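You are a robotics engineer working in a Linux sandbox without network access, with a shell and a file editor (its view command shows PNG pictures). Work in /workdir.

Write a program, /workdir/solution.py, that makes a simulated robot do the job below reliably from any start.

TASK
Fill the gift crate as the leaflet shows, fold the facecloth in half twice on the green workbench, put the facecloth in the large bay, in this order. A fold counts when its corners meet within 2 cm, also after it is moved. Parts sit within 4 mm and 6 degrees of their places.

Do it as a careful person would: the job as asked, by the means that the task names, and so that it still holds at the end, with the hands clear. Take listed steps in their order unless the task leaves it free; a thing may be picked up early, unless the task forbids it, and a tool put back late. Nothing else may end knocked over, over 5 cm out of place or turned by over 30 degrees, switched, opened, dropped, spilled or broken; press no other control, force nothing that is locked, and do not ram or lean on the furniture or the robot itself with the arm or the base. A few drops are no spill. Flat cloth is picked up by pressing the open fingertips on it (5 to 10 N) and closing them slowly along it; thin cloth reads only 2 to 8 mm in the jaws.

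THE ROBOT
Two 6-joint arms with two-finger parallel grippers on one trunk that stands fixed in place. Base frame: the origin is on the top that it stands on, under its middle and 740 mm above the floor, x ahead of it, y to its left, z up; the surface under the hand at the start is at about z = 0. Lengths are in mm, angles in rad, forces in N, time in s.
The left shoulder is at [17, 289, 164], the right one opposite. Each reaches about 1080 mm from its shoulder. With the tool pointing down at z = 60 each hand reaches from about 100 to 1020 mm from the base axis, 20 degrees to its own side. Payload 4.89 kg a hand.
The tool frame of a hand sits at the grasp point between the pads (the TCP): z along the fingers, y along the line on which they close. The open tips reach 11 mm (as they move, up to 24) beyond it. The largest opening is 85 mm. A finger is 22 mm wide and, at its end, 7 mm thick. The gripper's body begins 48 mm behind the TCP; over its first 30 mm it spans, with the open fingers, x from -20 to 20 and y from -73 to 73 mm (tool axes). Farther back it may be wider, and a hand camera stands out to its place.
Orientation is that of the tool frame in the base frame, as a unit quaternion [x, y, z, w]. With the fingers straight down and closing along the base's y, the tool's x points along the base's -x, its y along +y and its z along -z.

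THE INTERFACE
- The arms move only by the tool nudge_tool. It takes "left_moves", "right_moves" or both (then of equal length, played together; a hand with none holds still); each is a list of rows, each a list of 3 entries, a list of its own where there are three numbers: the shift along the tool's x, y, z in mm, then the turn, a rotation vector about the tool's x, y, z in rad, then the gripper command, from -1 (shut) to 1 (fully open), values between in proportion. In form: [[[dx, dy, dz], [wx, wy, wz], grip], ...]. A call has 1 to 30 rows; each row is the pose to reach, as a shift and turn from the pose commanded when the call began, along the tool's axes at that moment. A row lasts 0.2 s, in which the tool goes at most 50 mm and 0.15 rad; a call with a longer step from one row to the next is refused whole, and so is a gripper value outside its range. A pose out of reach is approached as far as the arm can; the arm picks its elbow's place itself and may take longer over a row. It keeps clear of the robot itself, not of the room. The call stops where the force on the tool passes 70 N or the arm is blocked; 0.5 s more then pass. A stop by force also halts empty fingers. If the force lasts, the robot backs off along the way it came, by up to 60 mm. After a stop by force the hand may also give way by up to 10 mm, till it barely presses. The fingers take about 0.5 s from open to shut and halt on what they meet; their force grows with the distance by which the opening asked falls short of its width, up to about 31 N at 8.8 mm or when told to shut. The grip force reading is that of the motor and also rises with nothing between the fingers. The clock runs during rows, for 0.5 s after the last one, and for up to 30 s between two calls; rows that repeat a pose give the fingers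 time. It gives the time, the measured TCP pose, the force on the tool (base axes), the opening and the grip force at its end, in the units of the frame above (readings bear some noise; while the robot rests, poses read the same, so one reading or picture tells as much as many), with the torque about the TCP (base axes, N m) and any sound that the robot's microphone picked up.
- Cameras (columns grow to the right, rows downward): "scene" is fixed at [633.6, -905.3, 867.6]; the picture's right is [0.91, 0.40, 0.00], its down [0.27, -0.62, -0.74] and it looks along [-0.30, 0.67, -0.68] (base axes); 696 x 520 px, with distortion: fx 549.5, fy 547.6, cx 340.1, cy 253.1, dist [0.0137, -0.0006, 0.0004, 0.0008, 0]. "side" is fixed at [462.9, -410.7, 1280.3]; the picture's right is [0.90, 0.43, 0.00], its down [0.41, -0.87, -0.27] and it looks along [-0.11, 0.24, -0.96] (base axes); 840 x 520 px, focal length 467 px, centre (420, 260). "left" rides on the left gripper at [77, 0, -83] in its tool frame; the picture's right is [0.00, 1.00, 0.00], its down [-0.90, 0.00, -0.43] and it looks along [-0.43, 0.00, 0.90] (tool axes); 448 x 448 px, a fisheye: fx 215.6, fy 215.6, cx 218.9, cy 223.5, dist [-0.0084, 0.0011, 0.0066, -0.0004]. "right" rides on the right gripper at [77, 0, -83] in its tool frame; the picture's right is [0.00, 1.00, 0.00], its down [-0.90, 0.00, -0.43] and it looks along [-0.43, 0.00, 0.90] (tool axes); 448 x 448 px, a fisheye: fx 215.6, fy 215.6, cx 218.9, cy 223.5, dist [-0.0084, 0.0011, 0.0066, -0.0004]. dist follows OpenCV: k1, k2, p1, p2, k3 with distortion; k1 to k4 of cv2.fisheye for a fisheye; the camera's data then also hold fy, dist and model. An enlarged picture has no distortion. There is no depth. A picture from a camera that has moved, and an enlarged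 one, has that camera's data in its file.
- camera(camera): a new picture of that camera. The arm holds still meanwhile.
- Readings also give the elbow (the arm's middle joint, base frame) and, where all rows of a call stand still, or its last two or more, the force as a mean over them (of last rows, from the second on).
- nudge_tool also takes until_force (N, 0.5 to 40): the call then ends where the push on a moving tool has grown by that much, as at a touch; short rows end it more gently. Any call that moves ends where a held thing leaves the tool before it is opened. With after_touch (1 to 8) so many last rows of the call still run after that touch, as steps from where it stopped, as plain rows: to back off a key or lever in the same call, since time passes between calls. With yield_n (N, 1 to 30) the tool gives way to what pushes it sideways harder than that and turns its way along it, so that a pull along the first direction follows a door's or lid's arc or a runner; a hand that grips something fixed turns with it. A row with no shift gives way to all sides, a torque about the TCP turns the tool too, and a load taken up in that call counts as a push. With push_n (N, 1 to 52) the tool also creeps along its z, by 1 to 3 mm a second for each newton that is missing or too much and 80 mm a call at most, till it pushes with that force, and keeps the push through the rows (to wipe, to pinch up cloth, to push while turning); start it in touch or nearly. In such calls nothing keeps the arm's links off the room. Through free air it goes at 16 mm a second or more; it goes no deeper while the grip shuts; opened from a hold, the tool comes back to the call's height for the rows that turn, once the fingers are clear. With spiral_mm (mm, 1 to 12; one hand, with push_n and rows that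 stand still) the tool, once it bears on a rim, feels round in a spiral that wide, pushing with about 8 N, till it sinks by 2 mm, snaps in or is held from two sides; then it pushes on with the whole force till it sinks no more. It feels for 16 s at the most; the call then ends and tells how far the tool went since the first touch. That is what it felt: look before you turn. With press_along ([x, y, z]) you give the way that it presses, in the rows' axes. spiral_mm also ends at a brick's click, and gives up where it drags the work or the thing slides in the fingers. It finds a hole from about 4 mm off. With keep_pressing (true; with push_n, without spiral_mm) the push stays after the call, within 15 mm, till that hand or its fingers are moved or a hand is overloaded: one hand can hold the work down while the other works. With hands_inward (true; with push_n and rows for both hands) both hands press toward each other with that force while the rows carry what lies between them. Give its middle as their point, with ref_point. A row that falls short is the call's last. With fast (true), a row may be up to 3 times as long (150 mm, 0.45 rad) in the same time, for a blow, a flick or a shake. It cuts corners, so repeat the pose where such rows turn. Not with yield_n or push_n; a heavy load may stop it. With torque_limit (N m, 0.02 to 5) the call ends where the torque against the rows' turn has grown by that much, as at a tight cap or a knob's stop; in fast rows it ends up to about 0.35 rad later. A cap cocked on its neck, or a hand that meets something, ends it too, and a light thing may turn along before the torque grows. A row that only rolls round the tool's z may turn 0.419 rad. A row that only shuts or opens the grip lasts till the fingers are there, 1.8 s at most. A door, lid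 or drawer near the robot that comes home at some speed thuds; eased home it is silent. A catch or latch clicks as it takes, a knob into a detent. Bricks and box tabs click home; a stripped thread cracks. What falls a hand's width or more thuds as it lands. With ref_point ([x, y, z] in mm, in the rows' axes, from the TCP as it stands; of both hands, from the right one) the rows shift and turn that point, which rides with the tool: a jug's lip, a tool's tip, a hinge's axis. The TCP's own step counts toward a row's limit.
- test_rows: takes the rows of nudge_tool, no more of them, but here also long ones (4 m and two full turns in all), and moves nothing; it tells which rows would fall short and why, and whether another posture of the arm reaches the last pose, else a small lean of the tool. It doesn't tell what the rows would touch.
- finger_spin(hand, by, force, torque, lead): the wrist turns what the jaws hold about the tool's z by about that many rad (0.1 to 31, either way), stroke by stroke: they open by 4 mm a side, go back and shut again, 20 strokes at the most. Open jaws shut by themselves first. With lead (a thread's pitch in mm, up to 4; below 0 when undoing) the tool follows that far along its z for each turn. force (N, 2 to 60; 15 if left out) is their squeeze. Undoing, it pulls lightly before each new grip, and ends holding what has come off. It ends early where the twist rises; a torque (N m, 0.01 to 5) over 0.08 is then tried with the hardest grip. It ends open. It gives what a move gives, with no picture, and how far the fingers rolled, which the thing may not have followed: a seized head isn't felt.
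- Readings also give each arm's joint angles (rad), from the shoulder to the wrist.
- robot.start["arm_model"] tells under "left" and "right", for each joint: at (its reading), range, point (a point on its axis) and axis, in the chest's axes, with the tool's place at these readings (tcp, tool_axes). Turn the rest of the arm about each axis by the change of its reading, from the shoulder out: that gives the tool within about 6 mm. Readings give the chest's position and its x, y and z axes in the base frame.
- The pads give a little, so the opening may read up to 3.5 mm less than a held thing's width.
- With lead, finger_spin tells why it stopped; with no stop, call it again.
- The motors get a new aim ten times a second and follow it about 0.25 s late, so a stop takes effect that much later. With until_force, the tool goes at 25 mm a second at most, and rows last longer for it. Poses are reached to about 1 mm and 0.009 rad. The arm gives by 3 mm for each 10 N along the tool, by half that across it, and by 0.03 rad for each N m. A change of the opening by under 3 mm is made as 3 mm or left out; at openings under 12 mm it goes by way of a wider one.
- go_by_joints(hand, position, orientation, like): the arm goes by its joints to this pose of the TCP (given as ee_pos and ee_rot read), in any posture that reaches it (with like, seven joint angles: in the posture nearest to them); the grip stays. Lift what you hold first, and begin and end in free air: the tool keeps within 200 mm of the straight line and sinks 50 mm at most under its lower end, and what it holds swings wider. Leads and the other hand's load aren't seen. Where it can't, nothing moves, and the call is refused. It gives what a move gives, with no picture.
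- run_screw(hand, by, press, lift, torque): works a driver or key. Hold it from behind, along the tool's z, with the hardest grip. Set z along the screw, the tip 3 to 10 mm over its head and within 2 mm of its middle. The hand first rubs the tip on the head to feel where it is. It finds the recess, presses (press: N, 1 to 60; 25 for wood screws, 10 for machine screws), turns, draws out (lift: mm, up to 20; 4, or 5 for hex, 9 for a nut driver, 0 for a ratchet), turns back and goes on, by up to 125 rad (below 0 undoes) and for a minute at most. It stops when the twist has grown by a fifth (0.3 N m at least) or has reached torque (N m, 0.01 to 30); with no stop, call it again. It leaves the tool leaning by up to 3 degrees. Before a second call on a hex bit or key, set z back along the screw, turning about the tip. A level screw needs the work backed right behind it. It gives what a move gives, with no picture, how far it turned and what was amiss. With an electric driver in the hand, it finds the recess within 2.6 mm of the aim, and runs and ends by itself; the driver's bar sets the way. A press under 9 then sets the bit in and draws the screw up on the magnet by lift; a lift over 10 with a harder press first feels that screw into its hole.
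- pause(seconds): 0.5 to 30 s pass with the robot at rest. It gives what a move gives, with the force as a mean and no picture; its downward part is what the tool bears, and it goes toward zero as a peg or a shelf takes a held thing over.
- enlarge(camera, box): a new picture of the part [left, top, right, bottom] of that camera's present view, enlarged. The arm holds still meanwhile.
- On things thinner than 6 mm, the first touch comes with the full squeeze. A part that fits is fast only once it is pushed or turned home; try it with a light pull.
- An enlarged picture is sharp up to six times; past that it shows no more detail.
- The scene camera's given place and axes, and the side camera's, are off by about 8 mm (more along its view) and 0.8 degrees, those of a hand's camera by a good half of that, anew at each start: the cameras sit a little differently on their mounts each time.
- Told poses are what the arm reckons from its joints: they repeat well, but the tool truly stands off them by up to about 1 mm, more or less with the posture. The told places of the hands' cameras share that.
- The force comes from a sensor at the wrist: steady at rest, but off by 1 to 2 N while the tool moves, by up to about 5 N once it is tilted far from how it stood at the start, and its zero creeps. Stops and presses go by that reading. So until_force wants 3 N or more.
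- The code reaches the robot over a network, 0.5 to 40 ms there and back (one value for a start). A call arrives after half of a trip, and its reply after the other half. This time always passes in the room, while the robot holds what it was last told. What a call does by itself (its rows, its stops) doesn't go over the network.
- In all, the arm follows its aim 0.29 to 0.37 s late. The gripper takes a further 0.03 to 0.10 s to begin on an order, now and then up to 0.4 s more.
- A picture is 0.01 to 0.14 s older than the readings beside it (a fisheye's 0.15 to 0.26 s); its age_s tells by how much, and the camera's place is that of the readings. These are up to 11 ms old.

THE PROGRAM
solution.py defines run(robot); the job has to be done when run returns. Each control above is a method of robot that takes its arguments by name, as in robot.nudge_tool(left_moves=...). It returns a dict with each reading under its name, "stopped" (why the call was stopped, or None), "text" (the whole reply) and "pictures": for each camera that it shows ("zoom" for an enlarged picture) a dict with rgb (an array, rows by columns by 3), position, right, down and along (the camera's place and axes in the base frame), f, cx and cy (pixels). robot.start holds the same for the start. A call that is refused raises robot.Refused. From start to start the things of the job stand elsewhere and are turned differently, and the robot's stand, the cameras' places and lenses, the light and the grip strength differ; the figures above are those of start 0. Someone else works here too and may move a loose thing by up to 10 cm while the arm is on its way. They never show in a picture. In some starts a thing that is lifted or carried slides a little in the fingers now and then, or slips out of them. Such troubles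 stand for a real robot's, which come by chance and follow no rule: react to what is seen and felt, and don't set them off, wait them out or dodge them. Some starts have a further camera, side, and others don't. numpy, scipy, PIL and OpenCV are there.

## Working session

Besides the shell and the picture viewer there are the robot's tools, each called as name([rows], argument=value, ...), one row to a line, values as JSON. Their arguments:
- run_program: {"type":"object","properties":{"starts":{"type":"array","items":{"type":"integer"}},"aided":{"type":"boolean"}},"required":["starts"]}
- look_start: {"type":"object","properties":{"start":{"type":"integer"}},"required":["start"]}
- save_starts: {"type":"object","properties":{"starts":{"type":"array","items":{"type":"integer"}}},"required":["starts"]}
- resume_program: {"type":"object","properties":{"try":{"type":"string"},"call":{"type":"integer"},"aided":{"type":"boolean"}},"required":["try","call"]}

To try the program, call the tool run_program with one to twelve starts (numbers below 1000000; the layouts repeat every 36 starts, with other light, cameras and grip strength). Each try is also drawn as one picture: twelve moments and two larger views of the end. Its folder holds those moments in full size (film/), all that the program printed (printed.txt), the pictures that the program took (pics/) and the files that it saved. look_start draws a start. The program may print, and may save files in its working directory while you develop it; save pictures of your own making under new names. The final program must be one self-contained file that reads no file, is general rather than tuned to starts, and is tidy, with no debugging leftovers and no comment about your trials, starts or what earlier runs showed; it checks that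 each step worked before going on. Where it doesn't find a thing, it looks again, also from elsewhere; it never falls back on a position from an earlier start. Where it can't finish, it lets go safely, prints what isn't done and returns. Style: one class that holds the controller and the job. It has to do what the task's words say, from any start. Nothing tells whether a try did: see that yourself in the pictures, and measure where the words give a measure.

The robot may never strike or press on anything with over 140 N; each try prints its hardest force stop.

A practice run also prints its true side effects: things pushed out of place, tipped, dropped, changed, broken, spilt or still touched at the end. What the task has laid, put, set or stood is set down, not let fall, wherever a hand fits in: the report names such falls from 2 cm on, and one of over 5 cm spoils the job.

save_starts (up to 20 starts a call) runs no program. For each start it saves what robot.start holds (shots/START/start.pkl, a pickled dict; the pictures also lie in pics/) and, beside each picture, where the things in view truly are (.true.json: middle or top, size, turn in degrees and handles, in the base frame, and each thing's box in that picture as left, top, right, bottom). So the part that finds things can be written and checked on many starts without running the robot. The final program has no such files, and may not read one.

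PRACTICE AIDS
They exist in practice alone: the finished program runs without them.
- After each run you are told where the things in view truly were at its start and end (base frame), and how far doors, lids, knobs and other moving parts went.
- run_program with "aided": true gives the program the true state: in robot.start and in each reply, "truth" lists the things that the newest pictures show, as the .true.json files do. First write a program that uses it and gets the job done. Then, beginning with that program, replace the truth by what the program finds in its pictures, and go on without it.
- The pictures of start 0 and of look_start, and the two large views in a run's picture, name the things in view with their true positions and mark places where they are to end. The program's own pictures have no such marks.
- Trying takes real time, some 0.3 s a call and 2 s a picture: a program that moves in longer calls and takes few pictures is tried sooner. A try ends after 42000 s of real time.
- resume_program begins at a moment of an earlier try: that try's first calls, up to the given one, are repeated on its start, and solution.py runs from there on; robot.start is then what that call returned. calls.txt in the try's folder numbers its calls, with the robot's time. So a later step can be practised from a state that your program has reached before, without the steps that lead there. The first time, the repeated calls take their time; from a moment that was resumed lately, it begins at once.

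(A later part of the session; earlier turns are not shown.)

View /workdir/view/a.png

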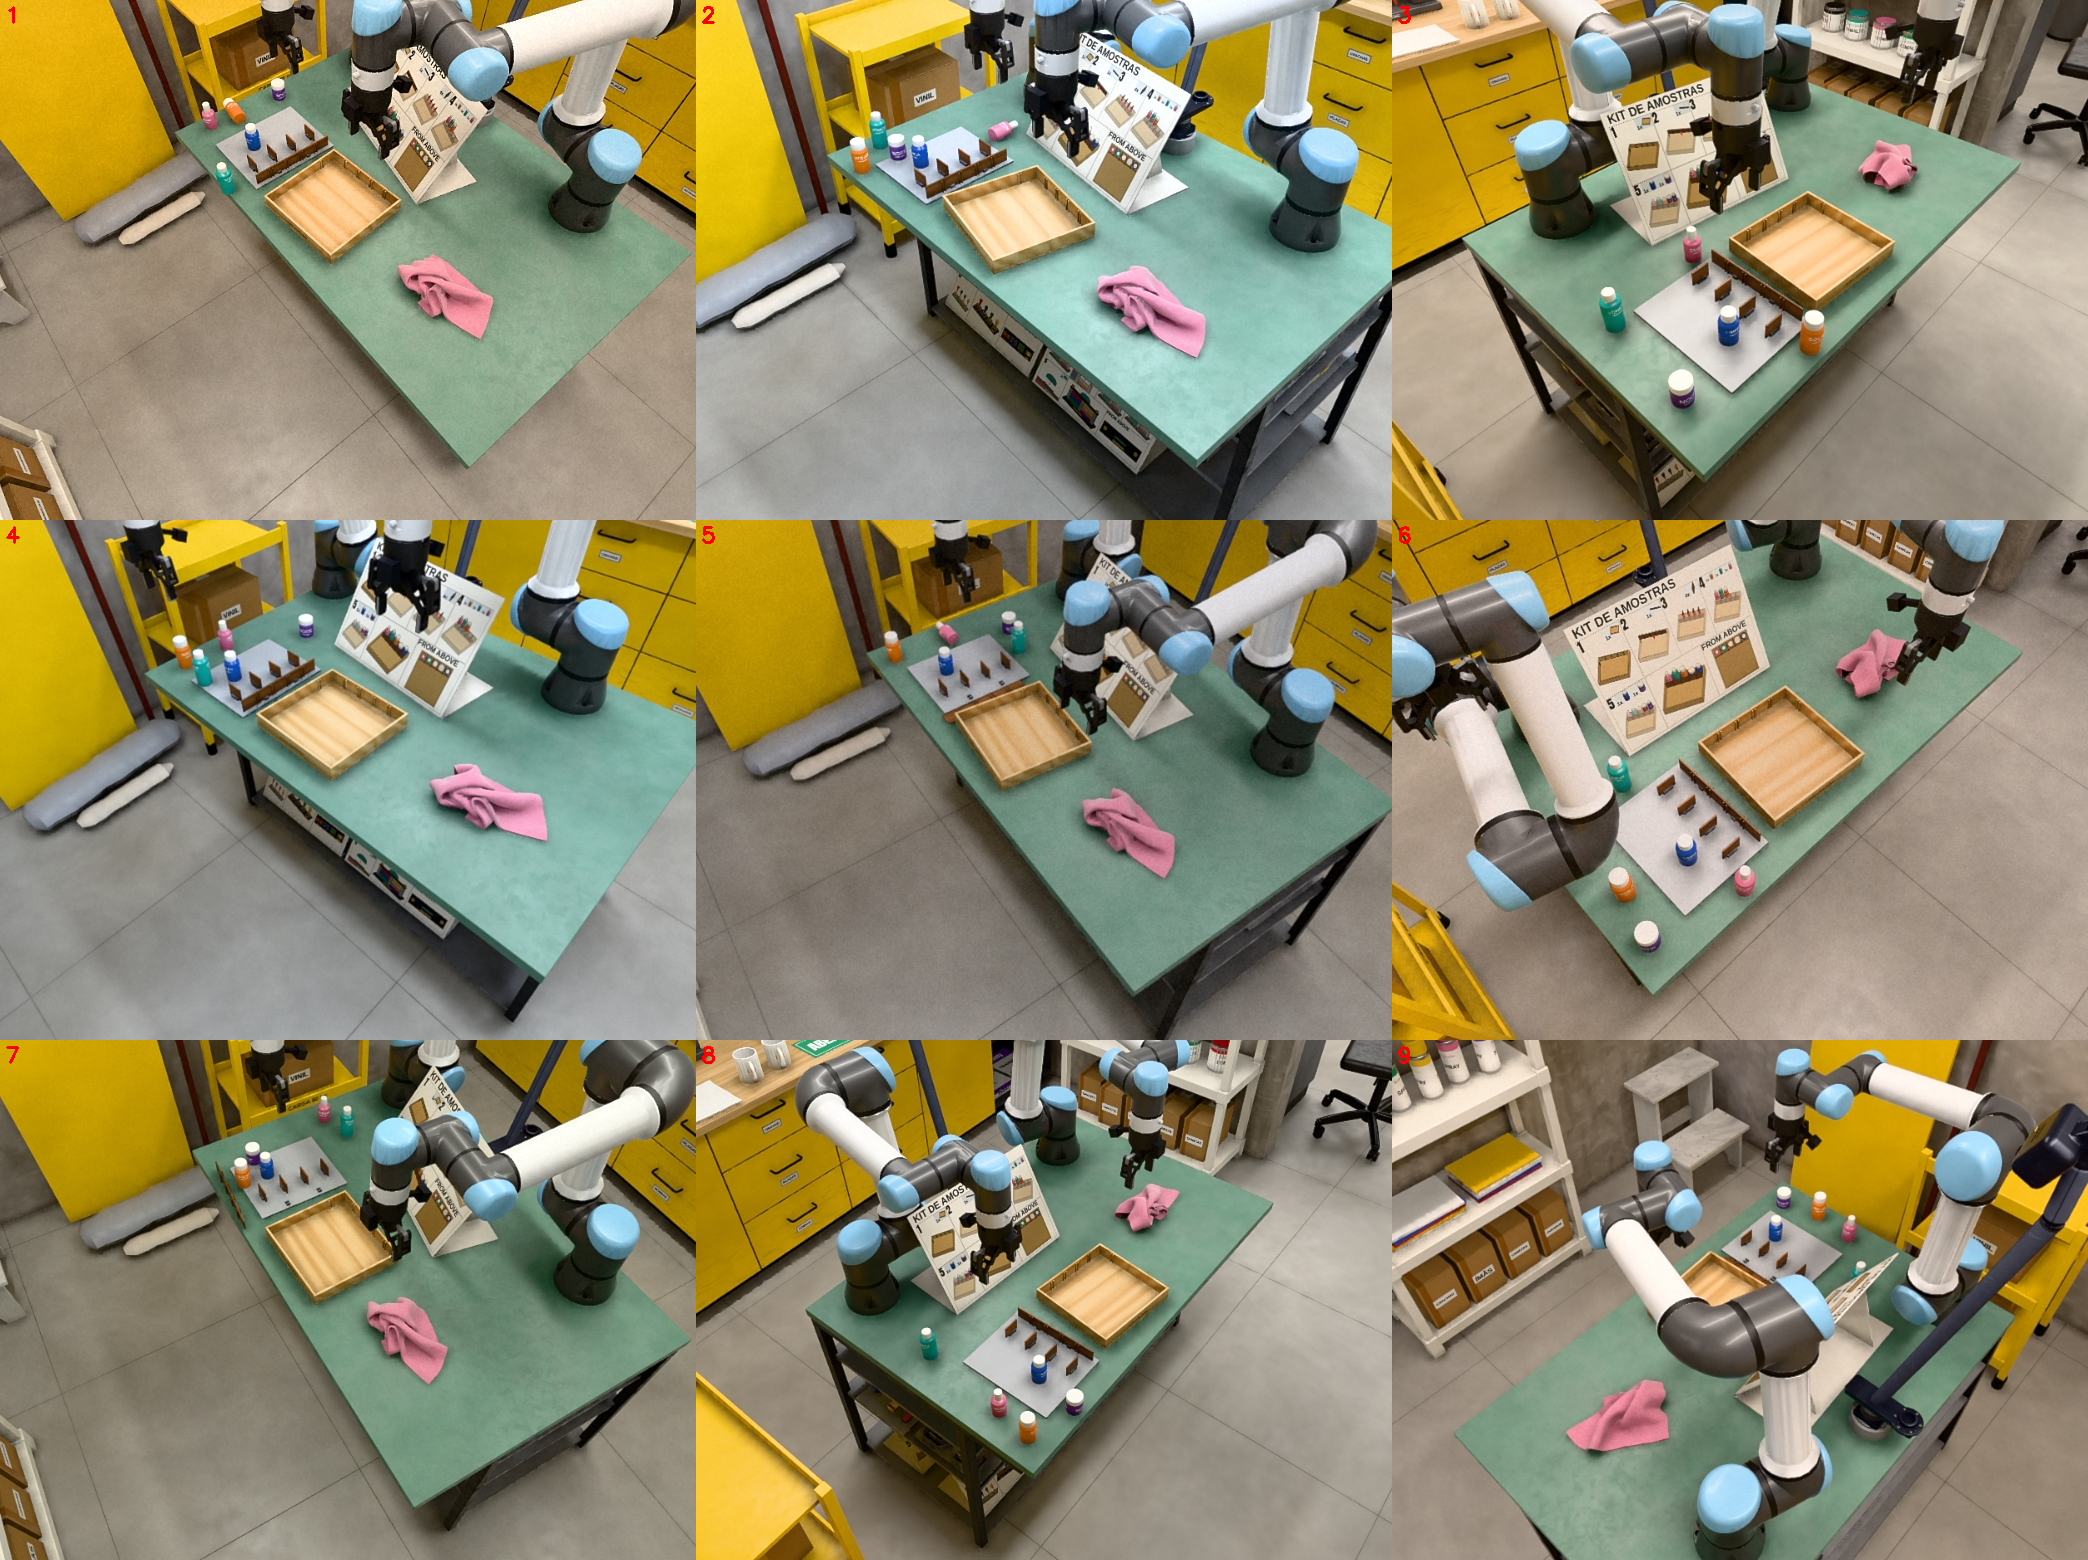

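```bash
cd /workdir; python3 - <<'E'
import json,pickle
for s in range(40):
    st=pickle.load(open(f'shots/{s}/start.pkl','rb'))
    T={}
    for c in ['scene','side','left','right']:
        try: J=json.load(open(f'shots/{s}/pics/000_{c}.true.json'))['things']
        except: continue
        for i,t in enumerate(J):
            T[(t['name'],str(t.get('centre',t.get('top'))))]=t
    out=[]
    def f(t): return '%d,%d,%d y%d t%d'%(*t['centre'],t.get('yaw',0),t.get('tilt',0))
    d={}
    for k,t in T.items(): d.setdefault(t['name'],[]).append(t)
    print(s,'side' in st['pictures'],'wb',d['green workbench'][0]['top'][:2],d['green workbench'][0]['yaw'],'crate',f(d['pine gift crate'][0]),'board',f(d['board of gift parts'][0])[:8],'| L',f(d['long divider'][0]),'| S',[(int(t['centre'][2]),int(t['yaw']),t['tilt']) for t in d['short divider'] if (t['centre'][2],t['yaw'],t['tilt'])!=(26,90,0)],len(d['short divider']),'| leaf',f(d['gift set leaflet'][0]),'cloth',d['facecloth'][0]['centre'][:2],d['facecloth'][0]['lies_open'])
    print('     ',' | '.join(n[:2]+' '+f(d[n][0]) for n in d if any(w in n for w in('bottle','flask','jar'))), [n for n in d if n not in('green workbench','pine gift crate','board of gift parts','long divider','short divider','gift set leaflet','facecloth','large bay') and not any(w in n for w in('bottle','flask','jar'))])
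E
```

```text
0 True wb [300.0, 30.0] 90.0 crate 515,-50,20 y90 t0 board 500,-330 | L 558,-242,26 y-179 t0 | S [] 4 | leaf 212,-105,133 y80 t0 cloth [432.0, 234.0] 0.29
      pi 607,-397,50 y-24 t0 | te 308,-471,48 y42 t0 | or 299,-379,43 y-149 t0 | pu 397,-500,21 y-3 t90 | bl 550,-360,47 y180 t0 []
1 True wb [350.0, 80.0] 90.0 crate 558,6,20 y95 t0 board 550,-280 | L 550,-183,26 y180 t0 | S [] 4 | leaf 236,-42,133 y76 t0 cloth [524.0, 361.0] 0.3
      pi 649,-472,42 y16 t0 | te 743,-223,48 y-59 t0 | or 569,-469,20 y175 t90 | pu 413,-454,28 y-86 t0 | bl 600,-310,47 y-180 t0 []
2 True wb [300.0, 30.0] 90.0 crate 516,-31,20 y78 t0 board 500,-330 | L 500,-233,26 y180 t0 | S [] 4 | leaf 189,-76,133 y82 t0 cloth [513.0, 338.0] 0.29
      pi 299,-336,19 y94 t90 | te 572,-514,48 y75 t0 | or 667,-449,43 y83 t0 | pu 572,-428,36 y-107 t0 | bl 550,-360,47 y-180 t0 []
3 True wb [350.0, -20.0] 90.0 crate 559,-109,20 y86 t0 board 550,-380 | L 550,-283,26 y180 t0 | S [] 4 | leaf 222,-118,133 y82 t0 cloth [523.0, 285.0] 0.29
      pi 384,-299,42 y-180 t0 | te 415,-533,48 y8 t0 | or 718,-316,43 y166 t0 | pu 629,-552,28 y-175 t0 | bl 600,-410,47 y-180 t0 []
4 True wb [350.0, 130.0] 90.0 crate 554,58,20 y89 t0 board 550,-230 | L 550,-133,26 y180 t0 | S [] 4 | leaf 235,39,133 y82 t0 cloth [524.0, 447.0] 0.29
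      pi 519,-402,42 y133 t0 | te 665,-301,56 y161 t0 | or 649,-413,43 y-71 t0 | pu 316,-283,28 y38 t0 | bl 600,-260,47 y180 t0 []Traceback (most recent call last):
  File "<stdin>", line 14, in <module>
KeyError: 'gift set leaflet'
```

```bash
cd /workdir; cat > tools/truth.py <<'E'
import json,pickle
def truth(s):
    T={}
    for c in ['scene','side','left','right']:
        try: J=json.load(open(f'/workdir/shots/{s}/pics/000_{c}.true.json'))['things']
        except: continue
        for i,t in enumerate(J):
            T[(t['name'],str(t.get('centre',t.get('top'))))]=t
    d={}
    for k,t in T.items(): d.setdefault(t['name'],[]).append(t)
    return d
def start(s): return pickle.load(open(f'/workdir/shots/{s}/start.pkl','rb'))
E
cd tools; python3 - <<'E'
from truth import *
for s in range(40):
    st=start(s); d=truth(s)
    def f(n):
        if n not in d: return '-'
        t=d[n][0]
        return '%d,%d,%d y%d'%(*t['centre'],t.get('yaw',0))+(' T%d'%t['tilt'] if t['tilt'] else '')
    print(s,'S' if 'side' in st['pictures'] else 'nos','wb',d['green workbench'][0]['top'][:2],'crate',f('pine gift crate'),'board',f('board of gift parts')[:8],'| L',f('long divider'),'| S',[(int(t['centre'][2]),int(t['yaw']),t['tilt']) for t in d['short divider'] if (t['centre'][2],t['yaw'],t['tilt'])!=(26,90,0)],len(d['short divider']),'| leaf',f('gift set leaflet'),'cloth',d['facecloth'][0]['centre'][:2],d['facecloth'][0]['lies_open'])
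    print('     ',' | '.join(n[:2]+' '+f(n) for n in d if any(w in n for w in('bottle','flask','jar'))), [n for n in d if n not in('green workbench','pine gift crate','board of gift parts','long divider','short divider','gift set leaflet','facecloth','large bay') and not any(w in n for w in('bottle','flask','jar'))])
E
```

```text
0 S wb [300.0, 30.0] crate 515,-50,20 y90 board 500,-330 | L 558,-242,26 y-179 | S [] 4 | leaf 212,-105,133 y80 cloth [432.0, 234.0] 0.29
      pi 607,-397,50 y-24 | te 308,-471,48 y42 | or 299,-379,43 y-149 | pu 397,-500,21 y-3 T90 | bl 550,-360,47 y180 []
1 S wb [350.0, 80.0] crate 558,6,20 y95 board 550,-280 | L 550,-183,26 y180 | S [] 4 | leaf 236,-42,133 y76 cloth [524.0, 361.0] 0.3
      pi 649,-472,42 y16 | te 743,-223,48 y-59 | or 569,-469,20 y175 T90 | pu 413,-454,28 y-86 | bl 600,-310,47 y-180 []
2 S wb [300.0, 30.0] crate 516,-31,20 y78 board 500,-330 | L 500,-233,26 y180 | S [] 4 | leaf 189,-76,133 y82 cloth [513.0, 338.0] 0.29
      pi 299,-336,19 y94 T90 | te 572,-514,48 y75 | or 667,-449,43 y83 | pu 572,-428,36 y-107 | bl 550,-360,47 y-180 []
3 S wb [350.0, -20.0] crate 559,-109,20 y86 board 550,-380 | L 550,-283,26 y180 | S [] 4 | leaf 222,-118,133 y82 cloth [523.0, 285.0] 0.29
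      pi 384,-299,42 y-180 | te 415,-533,48 y8 | or 718,-316,43 y166 | pu 629,-552,28 y-175 | bl 600,-410,47 y-180 []
4 S wb [350.0, 130.0] crate 554,58,20 y89 board 550,-230 | L 550,-133,26 y180 | S [] 4 | leaf 235,39,133 y82 cloth [524.0, 447.0] 0.29
      pi 519,-402,42 y133 | te 665,-301,56 y161 | or 649,-413,43 y-71 | pu 316,-283,28 y38 | bl 600,-260,47 y180 []
5 S wb [350.0, 80.0] crate 563,11,20 y85 board 550,-280 | L 573,-150,6 y-180 T90 | S [] 4 | leaf - cloth [534.0, 371.0] 0.28
      pi 522,-456,19 y2 T90 | te 378,-285,48 y164 | or 691,-449,43 y-2 | pu 352,-376,28 y-89 | bl 600,-310,47 y180 []
6 S wb [300.0, -20.0] crate 504,-104,20 y86 board - | L 500,-283,26 y180 | S [] 4 | leaf - cloth [480.0, 242.0] 0.27
      pi 668,-370,42 y120 | te 322,-400,48 y125 | or 521,-542,43 y10 | pu 624,-566,28 y119 | bl 550,-410,47 y180 []
7 S wb [350.0, 80.0] crate 570,10,20 y92 board 550,-280 | L 727,-286,18 y84 | S [] 4 | leaf - cloth [551.0, 316.0] 0.29
      pi 340,-444,42 y54 | te 310,-355,48 y-76 | or 673,-312,51 y-95 | pu 609,-380,36 y4 | bl 600,-310,47 y180 []
8 S wb [350.0, 30.0] crate 563,-36,20 y83 board 550,-330 | L 550,-233,26 y180 | S [] 4 | leaf 212,-115,133 y86 cloth [465.0, 332.0] 0.3
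      pi 583,-492,42 y-23 | te 331,-470,48 y88 | or 682,-504,43 y-155 | pu 719,-374,28 y-167 | bl 600,-360,47 y-180 []
9 S wb [300.0, 80.0] crate 501,2,20 y93 board 502,-275 | L 485,-146,13 y3 T72 | S [(26, 91, 0), (26, 91, 0), (26, 91, 0), (26, 91, 0)] 4 | leaf 198,-50,133 y93 cloth [430.0, 373.0] 0.32
      pi 399,-454,42 y-111 | te 269,-316,48 y-173 | or 520,-465,43 y135 | pu 630,-435,28 y115 | bl 553,-305,47 y-179 []
10 S wb [350.0, 80.0] crate 568,-4,20 y92 board 550,-280 | L 550,-183,26 y180 | S [] 4 | leaf 227,-20,133 y71 cloth [581.0, 328.0] 0.31
      pi 309,-291,42 y-103 | te 353,-440,48 y-94 | or 530,-466,20 y177 T90 | pu 456,-443,21 y-1 T90 | bl 600,-310,47 y180 []
11 S wb [300.0, -20.0] crate 510,-93,20 y95 board 500,-380 | L 500,-283,26 y180 | S [] 4 | leaf 188,-118,133 y96 cloth [451.0, 310.0] 0.28
      pi 658,-358,42 y-135 | te 465,-574,20 y0 T90 | or 287,-401,20 y-86 T90 | pu 374,-485,36 y116 | bl 550,-410,47 y-180 []
12 S wb [300.0, 30.0] crate 494,-37,20 y90 board 500,-330 | L 666,-150,18 y87 | S [] 4 | leaf 197,-71,133 y88 cloth [453.0, 342.0] 0.28
      pi 271,-334,42 y-158 | te 483,-362,56 y-149 | or 497,-503,43 y52 | pu 222,-421,28 y-55 | bl 550,-360,47 y-180 []
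13 S wb [350.0, 80.0] crate 569,7,20 y86 board 550,-280 | L 712,-335,18 y97 | S [] 4 | leaf - cloth [558.0, 339.0] 0.3
      pi 358,-455,42 y-145 | te 390,-267,48 y-16 | or 353,-385,43 y-86 | pu 533,-386,36 y26 | bl 600,-310,47 y-180 []
14 S wb [300.0, 30.0] crate 510,-41,20 y91 board 500,-330 | L 500,-233,26 y180 | S [] 4 | leaf 190,-69,133 y88 cloth [395.0, 276.0] 0.29
      pi 357,-459,42 y162 | te 662,-292,48 y54 | or 681,-428,43 y-166 | pu 333,-268,28 y-8 | bl 550,-360,47 y-180 []
15 S wb [350.0, 80.0] crate 551,16,20 y92 board 550,-280 | L 550,-183,26 y180 | S [] 4 | leaf 222,-44,133 y96 cloth [507.0, 291.0] 0.29
      pi 557,-443,42 y45 | te 419,-471,48 y79 | or 315,-308,43 y-101 | pu 382,-261,28 y-169 | bl 600,-310,47 y180 []
16 S wb [350.0, 80.0] crate 566,-22,20 y88 board 550,-280 | L 550,-183,26 y180 | S [] 4 | leaf 225,-65,133 y86 cloth [577.0, 327.0] 0.28
      pi 370,-257,42 y1 | te 490,-375,56 y-71 | or 652,-451,43 y91 | pu 591,-465,28 y105 | bl 600,-310,47 y180 []
17 S wb [350.0, -70.0] crate 562,-142,20 y87 board 550,-430 | L 476,-608,18 y162 | S [] 4 | leaf 268,-194,133 y93 cloth [530.0, 206.0] 0.3
      pi 319,-455,42 y150 | te 669,-625,48 y-161 | or 658,-450,51 y-174 | pu 500,-460,36 y180 | bl 600,-460,47 y180 []
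18 S wb [350.0, 80.0] crate 561,7,20 y95 board 550,-280 | L 550,-183,26 y180 | S [] 4 | leaf 236,-32,133 y96 cloth [562.0, 362.0] 0.3
      pi 706,-240,42 y46 | te 349,-435,48 y-169 | or 506,-462,43 y-22 | pu 358,-295,21 y96 T90 | bl 600,-310,47 y-180 []
19 S wb [350.0, 80.0] crate 561,-7,20 y93 board 550,-280 | L 550,-183,26 y180 | S [] 4 | leaf 251,-19,133 y93 cloth [465.0, 292.0] 0.31
      pi 427,-447,42 y-153 | te 709,-332,48 y-52 | or 484,-299,51 y-90 | pu 363,-337,28 y17 | bl 600,-310,47 y180 []
20 S wb [300.0, 30.0] crate 507,-56,20 y91 board 500,-330 | L 500,-233,26 y180 | S [] 4 | leaf - cloth [453.0, 341.0] 0.28
      pi 697,-359,19 y92 T90 | te 236,-476,48 y33 | or 566,-494,43 y138 | pu 434,-431,36 y44 | bl 550,-360,47 y-180 []
21 S wb [300.0, 30.0] crate 496,-58,20 y91 board 500,-330 | L 500,-233,26 y180 | S [] 4 | leaf - cloth [412.0, 285.0] 0.29
      pi 395,-511,42 y-135 | te 310,-489,48 y-170 | or 610,-379,51 y-31 | pu 534,-520,28 y-1 | bl 550,-360,47 y-180 []
22 S wb [350.0, 30.0] crate 540,-60,20 y90 board 550,-330 | L 550,-233,26 y180 | S [] 4 | leaf 223,-109,133 y83 cloth [436.0, 255.0] 0.28
      pi 374,-372,42 y-8 | te 532,-525,48 y14 | or 637,-492,43 y-173 | pu 361,-504,28 y62 | bl 600,-360,47 y-180 []
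23 S wb [300.0, 130.0] crate 490,40,20 y90 board 500,-230 | L 662,-228,18 y82 | S [] 4 | leaf 185,-14,133 y94 cloth [470.0, 445.0] 0.29
      pi 480,-280,50 y-142 | te 578,-321,56 y-42 | or 340,-242,43 y106 | pu 517,-407,28 y-27 | bl 550,-260,47 y180 []
24 S wb [350.0, 80.0] crate 540,-10,20 y90 board 550,-280 | L 550,-183,26 y180 | S [] 4 | leaf 238,-45,133 y108 cloth [454.0, 352.0] 0.3
      pi 708,-371,42 y-160 | te 713,-221,48 y0 | or 663,-440,43 y-53 | pu 378,-456,28 y125 | bl 600,-310,47 y-180 []
25 S wb [300.0, 30.0] crate 511,-44,20 y90 board 500,-330 | L 553,-515,18 y-19 | S [] 4 | leaf 189,-101,133 y90 cloth [423.0, 347.0] 0.3
      pi 322,-355,42 y-130 | te 253,-453,48 y-1 | or 673,-362,43 y-174 | pu 451,-419,36 y-63 | bl 550,-360,47 y180 []
26 S wb [350.0, -20.0] crate 550,-95,20 y92 board 550,-380 | L 550,-283,26 y180 | S [] 4 | leaf 249,-118,133 y82 cloth [504.0, 291.0] 0.3
      pi 516,-440,50 y169 | te 301,-380,48 y-17 | or 722,-501,43 y134 | pu 367,-533,28 y-29 | bl 600,-410,47 y-180 []
27 S wb [350.0, 80.0] crate 566,8,20 y79 board 550,-280 | L 550,-183,26 y180 | S [] 4 | leaf - cloth [498.0, 372.0] 0.29
      pi 721,-348,42 y18 | te 470,-387,56 y104 | or 519,-299,51 y103 | pu 637,-453,28 y173 | bl 600,-310,47 y180 []
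28 S wb [350.0, 80.0] crate 540,-10,20 y90 board 550,-280 | L 550,-183,26 y180 | S [] 4 | leaf 232,-50,133 y81 cloth [447.0, 305.0] 0.29
      pi 724,-372,42 y-32 | te 667,-456,48 y-155 | or 485,-459,43 y179 | pu 722,-284,28 y94 | bl 600,-310,47 y-180 []
29 S wb [350.0, -20.0] crate 556,-88,20 y84 board 550,-380 | L 550,-283,26 y180 | S [] 4 | leaf 221,-127,133 y96 cloth [565.0, 250.0] 0.29
      pi 374,-519,42 y-11 | te 589,-569,20 y4 T90 | or 653,-568,43 y71 | pu 395,-373,32 y30 T14 | bl 600,-410,47 y-180 []
30 S wb [300.0, -20.0] crate 490,-110,20 y90 board 500,-380 | L 500,-283,26 y180 | S [] 4 | leaf 194,-136,133 y87 cloth [449.0, 218.0] 0.3
      pi 312,-406,42 y0 | te 688,-261,48 y151 | or 553,-559,20 y4 T90 | pu 427,-558,28 y-54 | bl 550,-410,47 y-180 []
31 S wb [350.0, 80.0] crate 571,11,20 y82 board 550,-280 | L 550,-183,26 y180 | S [] 4 | leaf 217,-9,133 y83 cloth [502.0, 409.0] 0.29
      pi 706,-391,42 y135 | te 597,-437,48 y-27 | or 508,-443,43 y-79 | pu 725,-292,28 y-6 | bl 600,-310,47 y180 []
32 S wb [350.0, 80.0] crate 565,8,20 y95 board 550,-280 | L 550,-183,26 y180 | S [] 4 | leaf - cloth [448.0, 390.0] 0.31
      pi 499,-464,19 y179 T90 | te 676,-434,48 y-166 | or 340,-335,43 y168 | pu 739,-304,20 y93 T91 | bl 600,-310,47 y180 []
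33 S wb [350.0, -20.0] crate 564,-85,20 y94 board 550,-380 | L 721,-461,18 y86 | S [] 4 | leaf 239,-128,133 y100 cloth [531.0, 223.0] 0.29
      pi 506,-555,42 y-118 | te 322,-396,48 y30 | or 664,-557,43 y-74 | pu 574,-543,28 y-12 | bl 600,-410,47 y-180 []
34 S wb [350.0, 80.0] crate 550,-16,20 y87 board 550,-280 | L 382,-323,24 y-170 T3 | S [] 4 | leaf 247,-46,133 y91 cloth [533.0, 369.0] 0.29
      pi 721,-322,42 y-143 | te 517,-472,48 y5 | or 613,-467,43 y119 | pu 332,-408,28 y102 | bl 600,-310,47 y180 []
35 S wb [350.0, 80.0] crate 540,-4,20 y90 board 550,-280 | L 407,-308,26 y179 T4 | S [] 4 | leaf 212,-55,133 y95 cloth [577.0, 358.0] 0.31
      pi 338,-426,42 y21 | te 536,-412,48 y172 | or 368,-212,20 y79 T90 | pu 616,-449,28 y-125 | bl 600,-310,47 y180 []
36 S wb [300.0, 30.0] crate 515,-50,20 y90 board 500,-330 | L 558,-242,26 y-179 | S [] 4 | leaf 212,-105,133 y80 cloth [432.0, 234.0] 0.29
      pi 607,-397,50 y-24 | te 308,-471,48 y42 | or 299,-379,43 y-149 | pu 397,-500,21 y-3 T90 | bl 550,-360,47 y180 []
37 S wb [350.0, 80.0] crate 558,5,20 y95 board 550,-280 | L 550,-183,26 y180 | S [] 4 | leaf 236,-42,133 y76 cloth [524.0, 361.0] 0.3
      pi 649,-473,42 y16 | te 743,-223,48 y-59 | or 569,-470,20 y175 T90 | pu 413,-454,28 y-86 | bl 600,-310,47 y180 []
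38 S wb [300.0, 30.0] crate 516,-31,20 y78 board 500,-330 | L 500,-233,26 y180 | S [] 4 | leaf 189,-76,133 y82 cloth [513.0, 338.0] 0.29
      pi 299,-336,19 y94 T90 | te 572,-514,48 y75 | or 667,-449,43 y83 | pu 572,-428,36 y-107 | bl 550,-360,47 y-180 []
39 S wb [350.0, -20.0] crate 559,-109,20 y86 board 550,-380 | L 550,-283,26 y180 | S [] 4 | leaf 222,-118,133 y82 cloth [523.0, 285.0] 0.29
      pi 384,-299,42 y-180 | te 415,-533,48 y8 | or 718,-316,43 y166 | pu 629,-552,28 y-175 | bl 600,-410,47 y-180 []
```

```bash
cd /workdir; cat > solution.py <<'E'
import numpy as np, cv2
from scipy.spatial.transform import Rotation as Rot
def save(name,p):
    cv2.imwrite(name+'.png',p['rgb'][:,:,::-1])
def run(robot):
    print([m for m in dir(robot) if not m.startswith('_')])
    def z(name,cam,box):
        r=robot.enlarge(camera=cam,box=box)
        p=r['pictures']['zoom']; save(name,p)
        print(name,{k:(v if k!='rgb' else v.shape) for k,v in p.items()})
        print(r['text'])
        print(list(r.keys()))
    z('leaf','scene',[160,20,390,240])
    z('leaf_a','scene',[165,50,285,160])
    z('leaf_b','scene',[260,40,380,150])
    z('leaf_c','scene',[185,130,305,240])
    z('leaf_d','scene',[270,100,390,210])
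    z('crate','scene',[300,155,480,315])
    z('crate2','scene',[300,155,400,255])
    z('board','scene',[220,235,390,400])
    z('board2','scene',[260,235,380,355])
    z('cloth','scene',[420,90,530,200])
    z('lz','left',[100,0,340,240])
    r=robot.camera(camera='left'); print(r['text'])
    r=robot.nudge_tool(left_moves=[[[0,0,-20],[0,0,0],1]]); print(r['text'], list(r['pictures']))
E
```

```text
(no output)
```

run_program(starts=[6], aided=true)

```text
start 6: the program ran to its end; ended at 1 s after 13 calls; force stops 0; side effects: none; picture: runs/003_start6/film.png
truly, at the start (base frame, mm): pine gift crate middle [504.0, -104.0, 20.0], turned 86.0 degrees; long divider middle [500.0, -283.0, 26.0], turned 180.0 degrees; short divider middle [599.0, -340.0, 26.0], turned 90.0 degrees; short divider middle [533.0, -340.0, 26.0], turned 90.0 degrees; short divider middle [467.0, -340.0, 26.0], turned 90.0 degrees; short divider middle [401.0, -340.0, 26.0], turned 90.0 degrees; pink serum bottle middle [668.0, -370.0, 42.0], turned 120.0 degrees; teal toner flask middle [322.0, -400.0, 48.0], turned 125.0 degrees; orange sun lotion bottle middle [521.0, -542.0, 43.0], turned 10.0 degrees; purple night cream jar middle [624.0, -566.0, 28.0], turned 119.0 degrees; blue cleanser bottle middle [550.0, -410.0, 47.0], turned 180.0 degrees; facecloth middle [480.0, 242.0, 26.0], its own corners [[452.0, 177.0, 3.0], [529.0, 251.0, 3.0], [489.0, 391.0, 3.0], [441.0, 177.0, 3.0]], 27% lying open; green workbench top [300.0, -20.0, 0.0], turned 90.0 degrees; large bay top [531.0, -106.0, 5.0], turned 86.0 degrees
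truly, at the end (base frame, mm): pine gift crate middle [504.0, -104.0, 20.0], turned 86.0 degrees; long divider middle [500.0, -283.0, 26.0], turned 180.0 degrees; short divider middle [599.0, -340.0, 26.0], turned 90.0 degrees; short divider middle [533.0, -340.0, 26.0], turned 90.0 degrees; short divider middle [467.0, -340.0, 26.0], turned 90.0 degrees; short divider middle [401.0, -340.0, 26.0], turned 90.0 degrees; pink serum bottle middle [668.0, -370.0, 42.0], turned 120.0 degrees; teal toner flask middle [322.0, -400.0, 48.0], turned 125.0 degrees; orange sun lotion bottle middle [521.0, -542.0, 43.0], turned 10.0 degrees; purple night cream jar middle [624.0, -566.0, 28.0], turned 119.0 degrees; blue cleanser bottle middle [550.0, -410.0, 47.0], turned 180.0 degrees; facecloth middle [480.0, 242.0, 26.0], its own corners [[452.0, 177.0, 3.0], [529.0, 251.0, 3.0], [489.0, 391.0, 3.0], [441.0, 177.0, 3.0]], 27% lying open; green workbench top [300.0, -20.0, 0.0], turned 90.0 degrees; large bay top [531.0, -106.0, 5.0], turned 86.0 degrees
032, 'rgb': (517, 696, 3)}
5.16 times; it has an f, cx and cy of its own
['stopped', 'text', '5.16 times; it has an f, cx and cy of its own', 'truth', 'pictures']
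board {'position': array([ 935.6, -647.6, 1012.4]), 'right': array([0.6853, 0.7283, 0.    ]), 'down': array([ 0.6111, -0.575 , -0.5441]), 'along': array([-0.3962,  0.3728, -0.839 ]), 'f': 1696.8, 'cx': 457.7, 'cy': 56.6, 'age_s': 0.029, 'rgb': (517, 696, 3)}
3.13 times; it has an f, cx and cy of its own
['stopped', 'text', '3.13 times; it has an f, cx and cy of its own', 'truth', 'pictures']
board2 {'position': array([ 935.6, -647.6, 1012.4]), 'right': array([0.6853, 0.7283, 0.    ]), 'down': array([ 0.6111, -0.575 , -0.5441]), 'along': array([-0.3962,  0.3728, -0.839 ]), 'f': 2331.2, 'cx': 434.2, 'cy': 77.8, 'age_s': 0.025, 'rgb': (517, 696, 3)}
4.30 times; it has an f, cx and cy of its own
['stopped', 'text', '4.30 times; it has an f, cx and cy of its own', 'truth', 'pictures']
cloth {'position': array([ 935.6, -647.6, 1012.4]), 'right': array([0.6853, 0.7283, 0.    ]), 'down': array([ 0.6111, -0.575 , -0.5441]), 'along': array([-0.3962,  0.3728, -0.839 ]), 'f': 2545.8, 'cx': -283.7, 'cy': 766.9, 'age_s': 0.045, 'rgb': (517, 696, 3)}
4.69 times; it has an f, cx and cy of its own
['stopped', 'text', '4.69 times; it has an f, cx and cy of its own', 'truth', 'pictures']
lz {'position': array([567.5, 100.4, 332.2]), 'right': array([-0.    ,  1.    ,  0.0013]), 'down': array([ 9.025e-01, -5.000e-04,  4.308e-01]), 'along': array([ 0.4308,  0.0012, -0.9025]), 'f': 104.4, 'cx': 223.8, 'cy': 223.8, 'age_s': 0.256, 'rgb': (448, 448, 3)}
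0.48 times; it has an f, cx and cy of its own
['stopped', 'text', '0.48 times; it has an f, cx and cy of its own', 'truth', 'pictures']
taken
time_s: 1.2
left_ee_pos: [643.8, 99.2, 269.5]
left_ee_rot: [0.0, 1.0, 0.0, 0.001]
left_force: [-0.5, -0.5, 0.2]
left_torque: [0.06, -0.06, 0.01]
left_finger_gap: 85.2
left_grip_force: 0.1
left_joint angles: [0.3, 0.393, 0.0, 1.293, 1.688, 1.571, 0.3]
left_elbow: [212.9, 365.1, 557.2]
right_ee_pos: [207.6, -592.9, 291.2]
right_ee_rot: [0.001, 1.0, -0.001, 0.001]
right_force: [-0.1, 0.0, 0.0]
right_torque: [0.01, -0.01, 0.0]
right_finger_gap: 85.2
right_grip_force: 0.0
right_joint angles: [2.908, -1.562, 0.0, 1.932, 0.368, 1.571, 2.911]
right_elbow: [472.1, -524.9, 168.0]
left joints allow a turn about the tool's z of: [3.316, -2.618]
chest position: [0.1, 0.2, 164.0]
chest axes: [[1.0, 0.0, 0.0], [0.0, 1.0, 0.0], [0.0, 0.0, 1.0]] []
```

```bash
cd /workdir; ls runs/003_start6 runs/003_start6/*/; cat runs/003_start6/calls.txt; head -20 runs/003_start6/printed.txt
```

```text
runs/003_start6:
board.png
board2.png
calls.txt
cloth.png
crate.png
crate2.png
film
film.png
leaf.png
leaf_a.png
leaf_b.png
leaf_c.png
leaf_d.png
lz.png
pics
printed.txt
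solution.py

runs/003_start6/film/:
00_0s.png
01_0s.png
02_0s.png
03_0s.png
04_0s.png
05_0s.png
06_1s.png
07_1s.png
08_1s.png
09_1s.png
10_1s.png
11_1s.png

runs/003_start6/pics/:
000_left.json
000_left.png
000_right.json
000_right.png
000_scene.json
000_scene.png
000_side.json
000_side.png
001_zoom.json
001_zoom.png
002_zoom.json
002_zoom.png
003_zoom.json
003_zoom.png
004_zoom.json
004_zoom.png
005_zoom.json
005_zoom.png
006_zoom.json
006_zoom.png
007_zoom.json
007_zoom.png
008_zoom.json
008_zoom.png
009_zoom.json
009_zoom.png
010_zoom.json
010_zoom.png
011_zoom.json
011_zoom.png
012_left.json
012_left.png
1 0.1 s enlarge
2 0.1 s enlarge
3 0.1 s enlarge
4 0.1 s enlarge
5 0.2 s enlarge
6 0.2 s enlarge
7 0.2 s enlarge
8 0.3 s enlarge
9 0.3 s enlarge
10 0.3 s enlarge
11 0.4 s enlarge
12 0.4 s camera
13 1.2 s nudge_tool
['Refused', 'start']
leaf {'position': array([ 935.6, -647.6, 1012.4]), 'right': array([0.6853, 0.7283, 0.    ]), 'down': array([ 0.6111, -0.575 , -0.5441]), 'along': array([-0.3962,  0.3728, -0.839 ]), 'f': 1273.4, 'cx': 500.6, 'cy': 548.0, 'age_s': 0.041, 'rgb': (517, 696, 3)}
2.35 times; it has an f, cx and cy of its own
['stopped', 'text', '2.35 times; it has an f, cx and cy of its own', 'truth', 'pictures']
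leaf_a {'position': array([ 935.6, -647.6, 1012.4]), 'right': array([0.6853, 0.7283, 0.    ]), 'down': array([ 0.6111, -0.575 , -0.5441]), 'along': array([-0.3962,  0.3728, -0.839 ]), 'f': 2545.8, 'cx': 887.5, 'cy': 955.1, 'age_s': 0.038, 'rgb': (517, 696, 3)}
4.69 times; it has an f, cx and cy of its own
['stopped', 'text', '4.69 times; it has an f, cx and cy of its own', 'truth', 'pictures']
leaf_b {'position': array([ 935.6, -647.6, 1012.4]), 'right': array([0.6853, 0.7283, 0.    ]), 'down': array([ 0.6111, -0.575 , -0.5441]), 'along': array([-0.3962,  0.3728, -0.839 ]), 'f': 2547.7, 'cx': 442.4, 'cy': 1002.7, 'age_s': 0.025, 'rgb': (517, 696, 3)}
4.70 times; it has an f, cx and cy of its own
['stopped', 'text', '4.70 times; it has an f, cx and cy of its own', 'truth', 'pictures']
leaf_c {'position': array([ 935.6, -647.6, 1012.4]), 'right': array([0.6853, 0.7283, 0.    ]), 'down': array([ 0.6111, -0.575 , -0.5441]), 'along': array([-0.3962,  0.3728, -0.839 ]), 'f': 2542.0, 'cx': 793.4, 'cy': 578.7, 'age_s': 0.021, 'rgb': (517, 696, 3)}
4.69 times; it has an f, cx and cy of its own
['stopped', 'text', '4.69 times; it has an f, cx and cy of its own', 'truth', 'pictures']
leaf_d {'position': array([ 935.6, -647.6, 1012.4]), 'right': array([0.6853, 0.7283, 0.    ]), 'down': array([ 0.6111, -0.575 , -0.5441]), 'along': array([-0.3962,  0.3728, -0.839 ]), 'f': 2543.9, 'cx': 395.3, 'cy': 719.9, 'age_s': 0.018, 'rgb': (517, 696, 3)}
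4.69 times; it has an f, cx and cy of its own
['stopped', 'text', '4.69 times; it has an f, cx and cy of its own', 'truth', 'pictures']
crate {'position': array([ 935.6, -647.6, 1012.4]), 'right': array([0.6853, 0.7283, 0.    ]), 'down': array([ 0.6111, -0.575 , -0.5441]), 'along': array([-0.3962,  0.3728, -0.839 ]), 'f': 1747.8, 'cx': 187.5, 'cy': 316.9, 'age_s': 0.035, 'rgb': (517, 696, 3)}
3.22 times; it has an f, cx and cy of its own
['stopped', 'text', '3.22 times; it has an f, cx and cy of its own', 'truth', 'pictures']
crate2 {'position': array([ 935.6, -647.6, 1012.4]), 'right': array([0.6853, 0.7283, 0.    ]), 'down': array([ 0.6111, -0.575 , -0.5441]), 'along': array([-0.3962,  0.3728, -0.839 ]), 'f': 2797.1, 'cx': 296.9, 'cy': 507.2, 'age_s': 0.032, 'rgb': (517, 696, 3)}
```

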